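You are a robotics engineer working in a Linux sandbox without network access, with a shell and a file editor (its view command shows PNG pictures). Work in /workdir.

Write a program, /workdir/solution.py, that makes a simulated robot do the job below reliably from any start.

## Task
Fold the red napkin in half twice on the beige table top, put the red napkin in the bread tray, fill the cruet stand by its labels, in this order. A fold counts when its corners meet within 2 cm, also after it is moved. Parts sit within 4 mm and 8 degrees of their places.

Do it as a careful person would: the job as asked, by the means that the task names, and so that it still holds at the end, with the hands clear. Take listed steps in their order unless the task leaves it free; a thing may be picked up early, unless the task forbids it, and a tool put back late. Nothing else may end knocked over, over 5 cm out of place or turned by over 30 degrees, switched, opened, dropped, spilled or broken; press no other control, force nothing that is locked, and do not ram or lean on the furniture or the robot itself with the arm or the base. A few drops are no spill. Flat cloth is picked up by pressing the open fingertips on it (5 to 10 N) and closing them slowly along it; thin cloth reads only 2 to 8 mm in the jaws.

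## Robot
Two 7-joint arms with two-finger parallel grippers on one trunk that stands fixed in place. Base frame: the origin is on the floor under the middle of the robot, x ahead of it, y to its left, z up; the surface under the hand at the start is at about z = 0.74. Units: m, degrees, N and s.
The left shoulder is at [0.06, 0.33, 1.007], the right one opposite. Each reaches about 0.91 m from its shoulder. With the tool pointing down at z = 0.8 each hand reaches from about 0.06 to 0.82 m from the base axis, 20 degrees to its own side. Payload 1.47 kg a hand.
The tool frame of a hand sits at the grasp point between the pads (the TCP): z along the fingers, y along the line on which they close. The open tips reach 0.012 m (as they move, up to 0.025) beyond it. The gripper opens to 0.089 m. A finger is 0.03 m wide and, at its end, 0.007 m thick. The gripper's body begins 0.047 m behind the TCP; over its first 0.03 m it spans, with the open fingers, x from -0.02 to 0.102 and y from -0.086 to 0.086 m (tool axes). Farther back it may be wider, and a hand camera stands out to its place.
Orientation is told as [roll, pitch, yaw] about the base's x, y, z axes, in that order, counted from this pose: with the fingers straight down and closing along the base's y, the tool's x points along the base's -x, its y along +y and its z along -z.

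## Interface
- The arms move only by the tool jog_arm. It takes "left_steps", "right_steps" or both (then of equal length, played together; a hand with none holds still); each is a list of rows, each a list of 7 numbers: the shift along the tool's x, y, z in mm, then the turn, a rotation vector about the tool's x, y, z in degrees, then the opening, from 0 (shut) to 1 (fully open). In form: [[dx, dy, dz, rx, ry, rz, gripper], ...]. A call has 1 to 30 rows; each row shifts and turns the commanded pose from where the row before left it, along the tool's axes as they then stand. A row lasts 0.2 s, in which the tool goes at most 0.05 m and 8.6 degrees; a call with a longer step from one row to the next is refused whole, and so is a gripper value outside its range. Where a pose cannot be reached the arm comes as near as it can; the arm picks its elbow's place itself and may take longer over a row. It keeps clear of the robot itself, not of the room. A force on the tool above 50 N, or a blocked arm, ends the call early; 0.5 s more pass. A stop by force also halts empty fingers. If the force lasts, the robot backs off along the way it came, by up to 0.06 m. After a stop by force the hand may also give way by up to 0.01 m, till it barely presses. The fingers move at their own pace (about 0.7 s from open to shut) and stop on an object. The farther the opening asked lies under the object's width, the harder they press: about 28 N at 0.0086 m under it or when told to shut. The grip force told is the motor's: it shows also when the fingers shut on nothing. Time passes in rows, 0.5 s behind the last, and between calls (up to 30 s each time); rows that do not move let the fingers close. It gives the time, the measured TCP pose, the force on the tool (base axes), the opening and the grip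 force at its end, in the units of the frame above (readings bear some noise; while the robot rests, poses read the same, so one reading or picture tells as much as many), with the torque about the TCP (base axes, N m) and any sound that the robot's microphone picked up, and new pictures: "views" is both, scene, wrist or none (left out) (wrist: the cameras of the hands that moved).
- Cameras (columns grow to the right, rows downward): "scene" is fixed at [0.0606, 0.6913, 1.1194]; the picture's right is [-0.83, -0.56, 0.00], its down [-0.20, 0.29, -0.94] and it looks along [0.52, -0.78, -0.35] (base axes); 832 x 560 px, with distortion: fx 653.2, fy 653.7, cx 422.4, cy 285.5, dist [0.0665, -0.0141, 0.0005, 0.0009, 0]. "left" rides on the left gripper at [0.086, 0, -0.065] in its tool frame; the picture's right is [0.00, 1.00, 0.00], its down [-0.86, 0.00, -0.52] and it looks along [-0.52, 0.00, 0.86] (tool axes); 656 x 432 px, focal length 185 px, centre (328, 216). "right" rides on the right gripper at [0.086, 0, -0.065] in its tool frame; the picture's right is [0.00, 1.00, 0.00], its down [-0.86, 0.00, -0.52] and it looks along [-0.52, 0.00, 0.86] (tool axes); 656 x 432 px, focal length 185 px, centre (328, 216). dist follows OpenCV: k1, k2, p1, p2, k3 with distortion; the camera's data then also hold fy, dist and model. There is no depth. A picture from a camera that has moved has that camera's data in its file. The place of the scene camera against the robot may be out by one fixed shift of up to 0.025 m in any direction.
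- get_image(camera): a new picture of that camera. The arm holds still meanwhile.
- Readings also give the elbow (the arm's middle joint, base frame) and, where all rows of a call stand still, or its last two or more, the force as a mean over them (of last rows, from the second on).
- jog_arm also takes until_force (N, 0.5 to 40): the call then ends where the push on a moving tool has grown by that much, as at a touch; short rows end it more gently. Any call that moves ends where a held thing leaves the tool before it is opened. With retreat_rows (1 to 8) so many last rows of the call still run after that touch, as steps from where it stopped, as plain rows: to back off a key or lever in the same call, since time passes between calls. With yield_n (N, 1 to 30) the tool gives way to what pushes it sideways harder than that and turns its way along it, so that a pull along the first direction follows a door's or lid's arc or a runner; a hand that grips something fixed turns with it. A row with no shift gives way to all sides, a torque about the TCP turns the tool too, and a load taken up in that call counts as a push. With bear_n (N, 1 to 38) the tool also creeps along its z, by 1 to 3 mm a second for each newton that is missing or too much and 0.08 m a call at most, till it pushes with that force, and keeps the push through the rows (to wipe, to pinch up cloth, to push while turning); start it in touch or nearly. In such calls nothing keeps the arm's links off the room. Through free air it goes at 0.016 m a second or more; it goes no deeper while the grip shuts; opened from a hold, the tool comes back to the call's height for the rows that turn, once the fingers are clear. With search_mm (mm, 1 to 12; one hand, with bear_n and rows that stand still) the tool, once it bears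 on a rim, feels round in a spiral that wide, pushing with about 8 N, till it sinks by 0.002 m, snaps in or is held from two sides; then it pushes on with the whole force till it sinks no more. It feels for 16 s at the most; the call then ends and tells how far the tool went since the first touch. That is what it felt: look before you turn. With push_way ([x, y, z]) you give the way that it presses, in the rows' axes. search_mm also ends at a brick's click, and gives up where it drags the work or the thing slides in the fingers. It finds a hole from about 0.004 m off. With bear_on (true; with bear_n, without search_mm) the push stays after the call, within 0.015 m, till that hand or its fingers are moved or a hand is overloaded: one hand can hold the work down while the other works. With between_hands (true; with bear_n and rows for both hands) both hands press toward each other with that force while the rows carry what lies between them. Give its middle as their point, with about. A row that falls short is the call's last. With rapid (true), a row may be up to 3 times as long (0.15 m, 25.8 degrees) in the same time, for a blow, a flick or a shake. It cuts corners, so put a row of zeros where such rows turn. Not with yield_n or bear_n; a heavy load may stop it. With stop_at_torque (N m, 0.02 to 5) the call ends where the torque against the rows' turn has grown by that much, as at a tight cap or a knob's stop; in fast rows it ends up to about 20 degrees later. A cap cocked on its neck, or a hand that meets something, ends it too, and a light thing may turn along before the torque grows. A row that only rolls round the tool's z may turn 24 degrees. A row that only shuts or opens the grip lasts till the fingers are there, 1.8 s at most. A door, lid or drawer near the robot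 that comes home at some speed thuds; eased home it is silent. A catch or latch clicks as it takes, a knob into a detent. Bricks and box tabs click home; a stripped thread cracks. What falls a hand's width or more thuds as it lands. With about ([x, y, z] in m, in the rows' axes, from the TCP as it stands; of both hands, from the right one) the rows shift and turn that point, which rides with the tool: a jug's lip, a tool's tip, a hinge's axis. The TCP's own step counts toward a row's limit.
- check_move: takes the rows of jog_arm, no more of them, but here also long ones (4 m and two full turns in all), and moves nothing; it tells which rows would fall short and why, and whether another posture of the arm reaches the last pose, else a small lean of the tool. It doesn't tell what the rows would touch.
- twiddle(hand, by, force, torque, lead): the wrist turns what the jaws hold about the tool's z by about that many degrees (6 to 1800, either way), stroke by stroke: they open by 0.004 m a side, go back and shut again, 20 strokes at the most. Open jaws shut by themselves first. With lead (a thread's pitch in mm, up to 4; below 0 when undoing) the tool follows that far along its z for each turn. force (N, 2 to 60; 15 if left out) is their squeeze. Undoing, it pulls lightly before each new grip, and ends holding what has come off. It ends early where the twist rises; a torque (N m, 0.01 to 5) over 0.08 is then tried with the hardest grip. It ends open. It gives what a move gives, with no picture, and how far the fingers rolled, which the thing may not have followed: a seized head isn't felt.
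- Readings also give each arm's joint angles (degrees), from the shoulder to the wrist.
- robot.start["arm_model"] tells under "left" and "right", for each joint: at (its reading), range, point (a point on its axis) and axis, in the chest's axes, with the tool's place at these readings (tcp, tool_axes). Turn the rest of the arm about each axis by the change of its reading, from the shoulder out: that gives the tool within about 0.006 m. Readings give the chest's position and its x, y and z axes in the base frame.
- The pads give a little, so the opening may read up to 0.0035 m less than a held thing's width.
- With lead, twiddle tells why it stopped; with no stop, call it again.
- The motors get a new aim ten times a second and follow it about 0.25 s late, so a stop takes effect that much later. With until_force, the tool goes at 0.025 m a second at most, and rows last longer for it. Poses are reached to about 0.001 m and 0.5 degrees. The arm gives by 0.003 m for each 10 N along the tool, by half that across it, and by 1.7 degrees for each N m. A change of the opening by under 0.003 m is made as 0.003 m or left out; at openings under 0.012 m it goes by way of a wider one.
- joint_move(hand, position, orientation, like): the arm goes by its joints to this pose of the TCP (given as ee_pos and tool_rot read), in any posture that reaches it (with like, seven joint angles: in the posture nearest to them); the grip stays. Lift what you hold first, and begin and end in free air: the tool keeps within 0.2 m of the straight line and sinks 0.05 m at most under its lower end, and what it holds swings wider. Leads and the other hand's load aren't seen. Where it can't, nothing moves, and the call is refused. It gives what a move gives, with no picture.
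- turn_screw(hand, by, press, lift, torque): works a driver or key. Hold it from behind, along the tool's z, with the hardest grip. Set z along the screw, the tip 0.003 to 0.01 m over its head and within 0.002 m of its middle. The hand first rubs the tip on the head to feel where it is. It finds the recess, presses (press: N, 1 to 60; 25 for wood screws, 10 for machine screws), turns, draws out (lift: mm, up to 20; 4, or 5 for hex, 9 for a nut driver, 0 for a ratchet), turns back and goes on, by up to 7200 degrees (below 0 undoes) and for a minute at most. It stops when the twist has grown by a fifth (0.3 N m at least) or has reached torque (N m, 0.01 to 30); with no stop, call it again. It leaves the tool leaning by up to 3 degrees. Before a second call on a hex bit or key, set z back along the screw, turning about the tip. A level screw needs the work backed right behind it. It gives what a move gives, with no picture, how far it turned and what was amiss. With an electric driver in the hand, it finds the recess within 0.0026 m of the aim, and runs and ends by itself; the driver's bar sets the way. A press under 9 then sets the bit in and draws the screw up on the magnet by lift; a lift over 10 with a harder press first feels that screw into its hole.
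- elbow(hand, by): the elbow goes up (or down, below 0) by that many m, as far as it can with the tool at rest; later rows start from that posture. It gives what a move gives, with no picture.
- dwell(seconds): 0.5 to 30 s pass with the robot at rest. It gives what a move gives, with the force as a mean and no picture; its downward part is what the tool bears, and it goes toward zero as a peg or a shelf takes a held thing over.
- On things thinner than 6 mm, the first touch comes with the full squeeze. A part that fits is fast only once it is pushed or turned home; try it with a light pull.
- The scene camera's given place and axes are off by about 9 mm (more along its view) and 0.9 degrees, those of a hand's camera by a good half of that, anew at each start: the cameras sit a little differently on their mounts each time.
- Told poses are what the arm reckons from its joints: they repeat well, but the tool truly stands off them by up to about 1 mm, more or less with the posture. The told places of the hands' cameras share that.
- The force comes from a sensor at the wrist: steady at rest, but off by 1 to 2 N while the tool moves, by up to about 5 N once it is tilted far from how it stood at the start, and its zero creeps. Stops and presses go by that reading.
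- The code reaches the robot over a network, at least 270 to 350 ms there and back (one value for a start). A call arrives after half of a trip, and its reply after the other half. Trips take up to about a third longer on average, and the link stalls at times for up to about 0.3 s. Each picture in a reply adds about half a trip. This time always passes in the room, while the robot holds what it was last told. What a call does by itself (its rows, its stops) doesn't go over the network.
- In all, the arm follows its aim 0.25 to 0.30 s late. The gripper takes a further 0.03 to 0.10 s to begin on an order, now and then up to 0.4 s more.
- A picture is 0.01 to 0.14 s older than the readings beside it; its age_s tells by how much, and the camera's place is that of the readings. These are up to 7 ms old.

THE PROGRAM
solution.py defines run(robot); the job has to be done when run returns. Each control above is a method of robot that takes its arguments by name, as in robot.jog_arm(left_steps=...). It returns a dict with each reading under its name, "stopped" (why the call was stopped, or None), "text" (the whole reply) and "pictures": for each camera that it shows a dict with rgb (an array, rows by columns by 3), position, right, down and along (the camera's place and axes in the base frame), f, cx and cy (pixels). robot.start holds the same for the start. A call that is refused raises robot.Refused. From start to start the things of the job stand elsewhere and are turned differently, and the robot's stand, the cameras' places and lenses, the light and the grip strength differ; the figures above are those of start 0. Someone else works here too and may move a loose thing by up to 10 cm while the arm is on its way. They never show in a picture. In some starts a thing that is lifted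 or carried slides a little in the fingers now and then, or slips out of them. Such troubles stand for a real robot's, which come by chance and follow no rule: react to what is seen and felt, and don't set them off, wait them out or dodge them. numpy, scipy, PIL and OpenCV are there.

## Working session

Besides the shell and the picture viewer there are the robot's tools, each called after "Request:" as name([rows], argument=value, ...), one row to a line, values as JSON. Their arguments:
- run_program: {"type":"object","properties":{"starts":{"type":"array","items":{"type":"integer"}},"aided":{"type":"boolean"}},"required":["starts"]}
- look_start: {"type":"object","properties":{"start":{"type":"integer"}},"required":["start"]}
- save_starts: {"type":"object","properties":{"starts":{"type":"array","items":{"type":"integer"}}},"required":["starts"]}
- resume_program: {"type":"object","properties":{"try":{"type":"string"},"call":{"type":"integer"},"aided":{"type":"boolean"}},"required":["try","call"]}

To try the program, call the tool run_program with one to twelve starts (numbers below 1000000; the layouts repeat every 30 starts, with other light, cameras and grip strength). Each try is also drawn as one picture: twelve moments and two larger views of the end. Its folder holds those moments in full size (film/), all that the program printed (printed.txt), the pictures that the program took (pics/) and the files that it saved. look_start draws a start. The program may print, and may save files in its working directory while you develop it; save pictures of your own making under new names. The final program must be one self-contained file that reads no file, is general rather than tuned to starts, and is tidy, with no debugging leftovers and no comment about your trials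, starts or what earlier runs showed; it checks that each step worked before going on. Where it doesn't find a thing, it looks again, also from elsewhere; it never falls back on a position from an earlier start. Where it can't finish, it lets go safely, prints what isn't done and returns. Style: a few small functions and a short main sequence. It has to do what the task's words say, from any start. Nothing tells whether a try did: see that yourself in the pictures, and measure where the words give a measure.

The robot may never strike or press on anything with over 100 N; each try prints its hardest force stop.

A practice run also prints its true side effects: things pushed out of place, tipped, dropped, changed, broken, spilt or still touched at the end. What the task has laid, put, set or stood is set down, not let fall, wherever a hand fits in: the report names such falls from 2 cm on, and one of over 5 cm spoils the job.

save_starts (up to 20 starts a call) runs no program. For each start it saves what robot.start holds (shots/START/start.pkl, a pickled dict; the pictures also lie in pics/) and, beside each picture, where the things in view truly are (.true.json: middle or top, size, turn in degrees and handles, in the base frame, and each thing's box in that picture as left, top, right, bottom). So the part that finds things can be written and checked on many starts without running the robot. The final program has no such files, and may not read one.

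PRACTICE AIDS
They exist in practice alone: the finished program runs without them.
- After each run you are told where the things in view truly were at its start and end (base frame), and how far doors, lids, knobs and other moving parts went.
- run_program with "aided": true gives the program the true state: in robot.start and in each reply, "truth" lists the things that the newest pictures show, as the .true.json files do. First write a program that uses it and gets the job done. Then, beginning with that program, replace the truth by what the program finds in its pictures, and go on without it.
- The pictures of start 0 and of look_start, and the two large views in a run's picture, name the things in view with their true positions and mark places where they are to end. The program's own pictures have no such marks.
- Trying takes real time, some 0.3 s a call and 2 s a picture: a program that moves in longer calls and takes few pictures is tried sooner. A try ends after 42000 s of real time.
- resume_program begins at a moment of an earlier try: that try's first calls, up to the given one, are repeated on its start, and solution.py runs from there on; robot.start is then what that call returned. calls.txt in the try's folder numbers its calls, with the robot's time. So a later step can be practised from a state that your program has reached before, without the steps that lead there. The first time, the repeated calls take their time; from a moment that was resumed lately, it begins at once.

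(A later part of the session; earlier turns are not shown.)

```bash
cd /workdir; ls; wc -l src/*.py; cp -r src src_035; cat src/a_base.py src/b_rig.py
```

```text
mk.sh
pics
runs
shots
solution.py
src
src_030
src_031
src_032
src_033
src_034
start0
w
  185 src/a_base.py
  212 src/b_rig.py
  174 src/c_find.py
  151 src/d_napkin.py
   78 src/dev.py
  276 src/e_cruets.py
  520 src/f_cloth.py
   73 src/g_main.py
 1669 total
"""Fold the napkin in half twice, lay it in the bread tray, then fill the cruet stand.

Lengths are in metres and angles in degrees, in the base frame. A hand's pose is
(x, y, z, spin, lean_x, lean_y): spin is the bearing of the camera side of the hand, and
lean is how far the fingers point towards +x and +y instead of straight down.
"""
import itertools
from collections import namedtuple

import cv2
import numpy as np
from scipy.ndimage import gaussian_filter1d, map_coordinates, maximum_filter1d, minimum_filter1d
from scipy.optimize import least_squares, linear_sum_assignment
from scipy.spatial.transform import Rotation

HANDS = ("left", "right")
TABLE_Z = 0.74
OPEN, FINGERTIP = 0.0887, 0.024
UP, DOWN = np.array([0.0, 0.0, 1.0]), np.diag([-1.0, 1.0, -1.0])


class Failed(Exception):
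    """A step could not be finished."""


# ---------------------------------------------------------------- geometry

def vec(*parts):
    return np.hstack(parts).astype(float)


def norm(v):
    return np.linalg.norm(v, axis=-1)


def unit(v):
    return v / np.maximum(norm(v), 1e-9)[..., None]


def heading(angle):
    return np.stack([np.cos(np.radians(angle)), np.sin(np.radians(angle))], -1)


def bearing(v):
    return np.degrees(np.arctan2(v[..., 1], v[..., 0]))


def left_of(v):
    return np.stack([-v[..., 1], v[..., 0]], -1)


def wrap(angle, middle=0, period=360):
    return (angle - middle + period / 2) % period + middle - period / 2


def grid(*ranges):
    return np.stack(np.meshgrid(*ranges, indexing="ij"), -1).reshape(-1, len(ranges))


def at_height(places, z):
    return np.concatenate([places[..., :2], np.full(places.shape[:-1] + (1,), z)], -1)


def turned(rotvec):
    return Rotation.from_rotvec(np.reshape(rotvec, (-1, 3)), degrees=True).as_matrix().reshape(np.shape(rotvec) + (3,))


def tool_axes(pose):
    """The tool's x, y and z as columns, for one pose or many."""
    spin, lean_x, lean_y = np.moveaxis(pose[..., 3:6], -1, 0)
    return (turned(np.stack([lean_y, -lean_x, 0 * spin], -1))
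            @ turned(np.stack([0 * spin, 0 * spin, spin + 180], -1)) @ DOWN)


def box(centre, half, rotvec=(0, 0, 0), rounding=0.0):
    return vec(centre), vec(half), turned(rotvec), rounding


def distance_to(points, boxes):
    """Signed distance from each point to the nearest box."""
    nearest = np.full(points.shape[:-1], 1.0)
    for centre, half, axes, rounding in boxes:
        out = np.abs((points - centre) @ axes) - half
        nearest = np.minimum(nearest, norm(np.maximum(out, 0)) + np.minimum(out.max(-1), 0) - rounding)
    return nearest


def room_for(centres, radii, boxes):
    """Least distance from a set of balls to the boxes."""
    return (distance_to(centres, boxes) - radii).min(-1)


# ---------------------------------------------------------------- kinematics

FOLDED = vec(30, -45, 0, 90, 0, 135, 90)


class Arm:
    """Kinematics and bulk of one arm; every method works on many postures at once."""

    def __init__(self, start, hand):
        model, chest = start["arm_model"][hand], vec(start["chest position"])
        self.sign = 1 if hand == "left" else -1
        self.points, self.axes = np.array(model["point"]) + chest, unit(np.array(model["axis"]))
        self.tcp, self.tool = model["tcp"] + chest, np.array(model["tool_axes"]).T
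        self.zero, self.limits = vec(model["at"]), np.array(model["range"]) + [6, -6]
        self.shoulder = self.points[0]

    def forward(self, joints):
        """TCP, tool axes, and the point and axis of each joint."""
        rot, shift = np.tile(np.eye(3), (len(joints), 1, 1)), np.zeros((len(joints), 3))
        points, axes = [], []
        for point, axis, angle in zip(self.points, self.axes, (joints - self.zero).T):
            points.append(rot @ point + shift)
            axes.append(rot @ axis)
            rot = rot @ turned(np.outer(angle, axis))
            shift = points[-1] - rot @ point
        return rot @ self.tcp + shift, rot @ self.tool, np.stack(points, 1), np.stack(axes, 1)

    def inverse(self, poses, swing):
        """Joint angles with the third one held at swing, and whether they reach the poses."""
        outward, goal = bearing(poses[:, :2] - self.shoulder[:2]), tool_axes(poses)
        joints = np.tile(vec(0, 15, 0, 95, 0, 60, 0), (len(poses), 1))
        joints[:, 2] = swing
        joints[:, 0] = -self.sign * outward - 0.7 * joints[:, 2]
        joints[:, 6] = self.sign * (poses[:, 3] - outward)
        for _ in range(25):
            tcp, tool, points, axes = self.forward(joints)
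            error = np.c_[poses[:, :3] - tcp, 0.3 * Rotation.from_matrix(goal @ tool.mT).as_rotvec()]
            slopes = np.concatenate([np.cross(axes, tcp[:, None] - points), 0.3 * axes], 2)
            slopes[:, 2] = 0
            step = np.degrees(slopes @ np.linalg.solve(slopes.mT @ slopes + 2e-4 * np.eye(6), error[..., None]))[..., 0]
            joints = np.clip(joints + step / np.maximum(1, norm(step) / 30)[:, None], *self.limits.T)
        return joints, (norm(error) < 0.001) & (joints[:, 3] > 30) & (joints[:, 5] > 8)

    def in_reach(self, pose):
        """The pose with the least further lean about the fingertips that the arm needs; low down, both tips stay level."""
        angles, radial = vec(0, 8, -8, 15, -15, 22, -22, 30, -30, 38, -38, 45, -45), unit(pose[:2] - self.shoulder[:2])
        leans = np.concatenate([np.outer(angles[:7 if pose[2] < 0.79 else 0], heading(pose[3])), np.outer(angles, radial)])
        poses = pose + np.c_[np.zeros((len(leans), 4)), leans]
        tools = tool_axes(poses)
        poses[:, :3] += 0.015 * np.abs(tools[:, 2:, 0]) * UP - FINGERTIP * (tools[..., 2] + UP)
        return poses[self.inverse(poses, 0)[1].argmax()]

    def balls(self, joints, opening=OPEN):
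        """Centres and radii of balls that cover the arm, with a margin, and its hand."""
        tcp, tool, points, axes = self.forward(joints)
        elbow, wrist = points[:, 3], points[:, 5]
        knee = wrist - axes[:, 4] * ((wrist - elbow) * axes[:, 4]).sum(1, keepdims=True)
        spine = np.stack([elbow, knee, 0.7 * knee + 0.3 * wrist, 0.4 * knee + 0.6 * wrist, wrist], 1)
        links = np.concatenate([spine, spine - 0.08 * axes[:, [3, 3, 3, 5, 5]], points[:, 6:]], 1)
        hand, radii = hand_balls(tcp, tool, opening)
        return np.concatenate([links, hand], 1), np.r_[np.full(links.shape[1], 0.066), radii]

    def clearance(self, joints, opening, boxes):
        return room_for(*self.balls(joints, opening), boxes)

    def route(self, start, goal, boxes):
        """Postures that lead to goal: straight there, or by way of others where that gives more room."""
        stops = np.array([start, goal, np.r_[goal[:6], start[6]], np.r_[start[:6], goal[6]]]
                         + [vec(base, *FOLDED[1:]) for base in (start[0], FOLDED[0])]
                         + [vec(40, -15, 0, 120, 0, 75, roll) for roll in (start[6], goal[6])])
        legs = np.linspace(stops[:, None] + 0 * stops, stops + 0 * stops[:, None], 12)
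        lack = np.maximum(0.02 - self.clearance(legs.reshape(-1, 7), OPEN, boxes), 0).reshape(legs.shape[:3])
        cost = 1 + np.abs(legs[-1] - legs[0]).max(-1) / 90 + 10 * lack.sum(0) + 300 * np.maximum(np.diff(lack, axis=0), 0).sum(0)
        ways = [(0, *between, 1) for count in range(3) for between in itertools.permutations(range(2, len(stops)), count)]
        return stops[list(min(ways, key=lambda way: cost[way[:-1], way[1:]].sum())[1:])]


def hand_balls(tcp, tool, opening):
    """Centres and radii of balls that cover a hand with its camera."""
    finger = [(x, side * (opening / 2 + y), z, r) for x in (-0.011, 0.011) for side in (-1, 1)
              for y, z, r in ((0.004, 0.02, 0.005), (0.004, 0.005, 0.005), (0.018, -0.018, 0.011),
                              (0.025, -0.035, 0.012), (0.03, -0.052, 0.012))]
    body = [(0, y, z, 0.04) for y in (-0.022, 0.022) for z in (-0.105, -0.14)]
    balls = np.array(finger + body + [(0.086, 0, -0.07, 0.03), (0.06, 0, -0.11, 0.02)])
    return tcp[..., None, :] + balls[:, :3] @ tool.mT, balls[:, 3]


def furniture(table):
    """Keep-out zones round the table's middle: the cabinet, its handle, the mixer and the leaflet."""
    middle = vec(table, TABLE_Z)
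    return [box(middle + (0.25, -0.895, 0), (0.5, 0.5, 2)), box(middle + (-0.28, -0.92, 0), (0.04, 0.5, 0.52)),
            box(middle + (-0.1, 0.75, 0), (0.25, 0.3, 0.2)),
            box(middle + (0.235, 0.035, 0.124), (0.17, 0.285, 0.01), (0, -54, 0))]


# ---------------------------------------------------------------- cameras

class View:
    """One picture of a hand's camera, put right by how the camera sits on its mount (mm and degrees, picture axes)."""

    def __init__(self, picture, mount=np.zeros(6)):
        axes = np.c_[picture["right"], picture["down"], picture["along"]]
        self.position, self.axes = picture["position"] + axes @ mount[:3] / 1000, axes @ turned(mount[3:])
        self.focal, self.middle = picture["f"], vec(picture["cx"], picture["cy"]) - 0.5
        self.rgb = picture["rgb"].astype(np.float32)
        self.clear = np.ones(self.rgb.shape[:2], np.float32)
        self.tones = cv2.GaussianBlur(np.log(self.rgb + 20), (0, 0), 0.6)
        self.warmth = self.tones[..., 0] - self.tones[..., 2]
        down, right = np.gradient(self.tones, axis=(0, 1))
        self.slopes = np.stack([(right * right).sum(2), (right * down).sum(2), (down * down).sum(2)], -1)

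    def hide_fingers(self, tcp, tool, width):
        """Mark the pixels that the fingers, and anything between them, may cover."""
        tip, half = 0.012 if width > 0.085 else 0.026, width / 2
        finger = np.array([(0.017, 0, 0), (0.017, 0.011, 0), (0.017, 0.014, -0.025), (0.02, 0.04, -0.036),
                           (0.02, 0.05, -0.055), (-0.017, 0, -0.055), (-0.017, -0.001, 0)]) + (0, half, tip)
        shapes = [self.project(tcp + finger * (1, side, 1) @ tool.T).astype(np.int32) for side in (-1, 1)]
        for shape in shapes if width > 0.045 else [np.concatenate(shapes)]:
            cv2.fillConvexPoly(self.clear, cv2.convexHull(shape), 0)
        self.clear[shapes[0][4, 1]:] = 0
        return self

    def balance(self, table):
        """Measure colours against the table top's, as (brightness, red less green, green less blue)."""
        points = at_height(table + grid(np.arange(-0.35, 0.12, 0.01), np.arange(-0.35, 0.35, 0.01)), TABLE_Z)
        colours = self.tones @ np.float32([[1 / 3, 1, 0], [1 / 3, -1, 1], [1 / 3, 0, -1]])
        self.colours = colours - np.median(self.sample(colours, points)[self.sees(points)], 0)
        return self

    def project(self, points):
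        rays = (points - self.position) @ self.axes
        return self.middle + self.focal * rays[..., :2] / np.maximum(rays[..., 2:], 1e-3)

    def sample(self, image, points):
        """An image derived from the picture, read at these points; 0 outside it."""
        pixels = self.project(points).astype(np.float32).reshape(-1, 1, 2)
        parts = [cv2.remap(image, pixels[i:i + 30000], None, cv2.INTER_LINEAR) for i in range(0, len(pixels), 30000)]
        return np.concatenate(parts).reshape(points.shape[:-1] + image.shape[2:])

    def sees(self, points):
        return self.sample(self.clear, points) > 0.99


# Stretches of an open finger's outline as its camera sees it (tool axes, mm).
FINGER_OUTLINE = np.array([[(15, 50.2, 10.1), (15, 48, 10.1)], [(10, 44.5, 10), (-10, 44.5, 10)],
                           [(-15, 44.9, 7), (-15, 44.9, -16)], [(15, 53.1, -18), (15, 52.7, -6)],
                           [(15, 52.1, 2), (15, 52, 9)]]) / 1000


def calibrate(pictures, tcp, tool):
    """How the camera sits on its mount, from where its open fingers show in the pictures."""
    view = View(pictures[-1])
    bright = np.max([p["rgb"].mean(2) for p in pictures], 0)
    lines = tcp + np.stack([FINGER_OUTLINE, FINGER_OUTLINE[:, ::-1] * (1, -1, 1)]).reshape(-1, 2, 3) @ tool.T
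    points = (np.linspace(lines[:, 0], lines[:, 1], 5, axis=1).reshape(-1, 3) - view.position) @ view.axes
    outward = left_of(unit(view.project(lines[:, 1]) - view.project(lines[:, 0]))).repeat(5, 0)

    def pixels(mount):
        rays = (points - mount[..., None, :3] / 1000) @ turned(mount[..., 3:])
        return view.middle + view.focal * rays[..., :2] / rays[..., 2:]

    def shade(where):
        return np.log(map_coordinates(bright, [where[..., 1], where[..., 0]], order=1) + 10)

    mounts, steps = grid(*[np.arange(-21, 22, 1.5)] * 3, *[[0]] * 3), np.linspace(-3.5, 3.5, 29)
    mount = mounts[(shade(pixels(mounts) + 1.5 * outward) - shade(pixels(mounts) - 1.5 * outward)).sum(1).argmax()]
    for _ in range(5):
        rise = np.maximum(np.diff(shade(pixels(mount)[:, None] + steps[:, None] * outward[:, None])), 0) ** 2 + 1e-9
        edge = pixels(mount) + outward * (rise @ (steps[1:] + steps[:-1]) / 2 / rise.sum(1))[:, None]
        mount = least_squares(lambda guess: np.r_[((pixels(guess) - edge) * outward).sum(1), (4, 2, 1.5) * guess[3:]],
                              mount, loss="soft_l1", f_scale=0.5).x
    return mount


# ---------------------------------------------------------------- motion

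class Rig:
    """The robot, its latest readings, and what is known about its cameras and the table's place."""

    def __init__(self, robot):
        self.robot, self.reading = robot, robot.start
        self.arms = {hand: Arm(robot.start, hand) for hand in HANDS}
        self.opening = dict.fromkeys(HANDS, OPEN)
        self.mounts, self.table = dict.fromkeys(HANDS, np.zeros(6)), None

    def call(self, control, **arguments):
        self.reading = getattr(self.robot, control)(**arguments)
        return self.reading["stopped"]

    def joints(self, hand):
        return vec(self.reading[hand + "_joint angles"])

    def width(self, hand):
        return self.reading[hand + "_grip_width"]

    def tool(self, hand):
        return Rotation.from_euler("xyz", self.reading[hand + "_tool_rot"], degrees=True).as_matrix() @ DOWN

    def pose(self, hand):
        tcp, tool = vec(self.reading[hand + "_ee_pos"]), self.tool(hand)
        lean = np.degrees(np.arccos(min(1, -tool[2, 2]))) * unit(tool[:2, 2])
        spin = bearing(turned([-lean[1], lean[0], 0]) @ tool[:, 0])
        arm = self.arms[hand]
        return vec(tcp, wrap(spin, bearing(tcp - arm.shoulder) + arm.sign * self.joints(hand)[6]), lean)

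    def picture(self, hand):
        return self.robot.get_image(camera=hand)["pictures"][hand]

    def look(self, hand):
        view = View(self.picture(hand), self.mounts[hand])
        return view.hide_fingers(self.pose(hand)[:3], self.tool(hand), self.width(hand))

    def move(self, ways, step=0.04, **options):
        """Take each hand along straight lines through its waypoints; returns why it stopped early, if it did.

        A waypoint may give: to (the pose or its first part), by (a shift), z, spin, lean, opening, rows.
        """
        ways = {hand: way if isinstance(way, list) else [way] for hand, way in ways.items()}
        paths = {hand: [vec(self.pose(hand), self.opening[hand])] for hand in ways}
        for points in itertools.zip_longest(*ways.values(), fillvalue={}):
            goals = [waypoint(path[-1], point) for path, point in zip(paths.values(), points)]
            spans = [goal - path[-1] for path, goal in zip(paths.values(), goals)]
            count = max([p.get("rows", 1) for p in points] + [norm(s[:3]) / step for s in spans]
                        + [(abs(s[3]) + norm(s[4:6])) / 8 for s in spans])
            for path, goal in zip(paths.values(), goals):
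                path.extend(np.linspace(path[-1], goal, int(np.ceil(count)) + 1)[1:])
        rows = {hand: as_rows(np.array(path)) for hand, path in paths.items()}
        for first in range(0, len(next(iter(rows.values()))), 30):
            part = {hand: rows[hand][first:first + 30] for hand in rows}
            stopped = self.call("jog_arm", **{hand + "_steps": part[hand] for hand in part}, **options)
            self.opening.update({hand: part[hand][-1][6] * OPEN for hand in part})
            if stopped:
                return stopped
            slack = 0.03 if "bear_n" in options else 0.012
            if any(norm(self.pose(hand)[:3] - paths[hand][first + len(part[hand])][:3]) > slack for hand in part):
                log('SHORT', [(h, self.pose(h), paths[h][-1]) for h in part])
                return "fell short"
        return None

    def swing(self, hand, joints, halvings=2):
        """Go straight to a posture by the joints, in shorter legs if the robot refuses."""
        tcp, tool = self.arms[hand].forward(joints[None])[:2]
        angles = Rotation.from_matrix(tool[0] @ DOWN).as_euler("xyz", degrees=True)
        try:
            return self.call("joint_move", hand=hand, position=tcp[0].tolist(), orientation=angles.tolist(),
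                             like=joints.tolist())
        except self.robot.Refused:
            if not halvings:
                return "refused"
        return self.swing(hand, (self.joints(hand) + joints) / 2, halvings - 1) or self.swing(hand, joints, halvings - 1)

    def go_to(self, hand, joints):
        """Bring a raised hand to a posture, round the furniture and the other arm."""
        other = other_hand(hand)
        centres, radii = self.arms[other].balls(self.joints(other)[None])
        boxes = [box(centre, (0, 0, 0), rounding=radius) for centre, radius in zip(centres[0], radii) if radius > 0.025]
        if self.table is not None:
            boxes += furniture(self.table) + [box(vec(self.table, TABLE_Z), (0.38, 0.36, 0.1))]
        for _ in range(3):
            if np.abs(joints - self.joints(hand)).max() < 3:
                return
            if not any(self.swing(hand, stop) for stop in self.arms[hand].route(self.joints(hand), joints, boxes)):
                return
            self.move({hand: dict(by=(0, 0.03 * np.sign(0.05 - self.pose(hand)[1]), 0.03))})
        raise Failed(f"the {hand} arm finds no way")

    def travel(self, hand, pose):
        """Go to a pose through free air, with the elbow as square as the furniture allows."""
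        arm, swings = self.arms[hand], vec(0, -20, -40)
        joints, reached = arm.inverse(np.tile(arm.in_reach(pose), (3, 1)), swings)
        room = np.minimum(arm.clearance(joints, OPEN, [] if self.table is None else furniture(self.table)), 0.03)
        self.go_to(hand, joints[np.where(reached, room + 1e-4 * swings, -1).argmax()])

    def travel_both(self, poses):
        """Move both hands, first the one whose goal is farther from the other hand."""
        for hand in sorted(HANDS, key=lambda hand: -norm(poses[hand][:3] - self.pose(other_hand(hand))[:3])):
            self.travel(hand, poses[hand])

    def rest(self, hand):
        """Bring a raised hand to its resting place, out of the other one's way."""
        if hand == "left":
            self.travel(hand, vec(0.28, 0.42, 1.1, 20, 0, 0))
        else:
            self.go_to(hand, FOLDED)


def other_hand(hand):
    return HANDS[hand == "left"]


def waypoint(state, point):
    """The pose and opening that a waypoint asks for, starting from state."""
    state = state.copy()
    for key, first in (("to", 0), ("z", 2), ("spin", 3), ("lean", 4), ("opening", 6)):
        if key in point:
            state[first:first + np.size(point[key])] = point[key]
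    state[:3] += point.get("by", 0)
    return state


def as_rows(path):
    tools = tool_axes(path)
    shifts = (np.diff(path[:, :3], axis=0)[:, None] @ tools[:-1])[:, 0]
    turns = Rotation.from_matrix(tools[:-1].mT @ tools[1:]).as_rotvec(degrees=True)
    return np.c_[1000 * shifts, turns, np.clip(path[1:, 6] / OPEN, 0, 1)].tolist()
```

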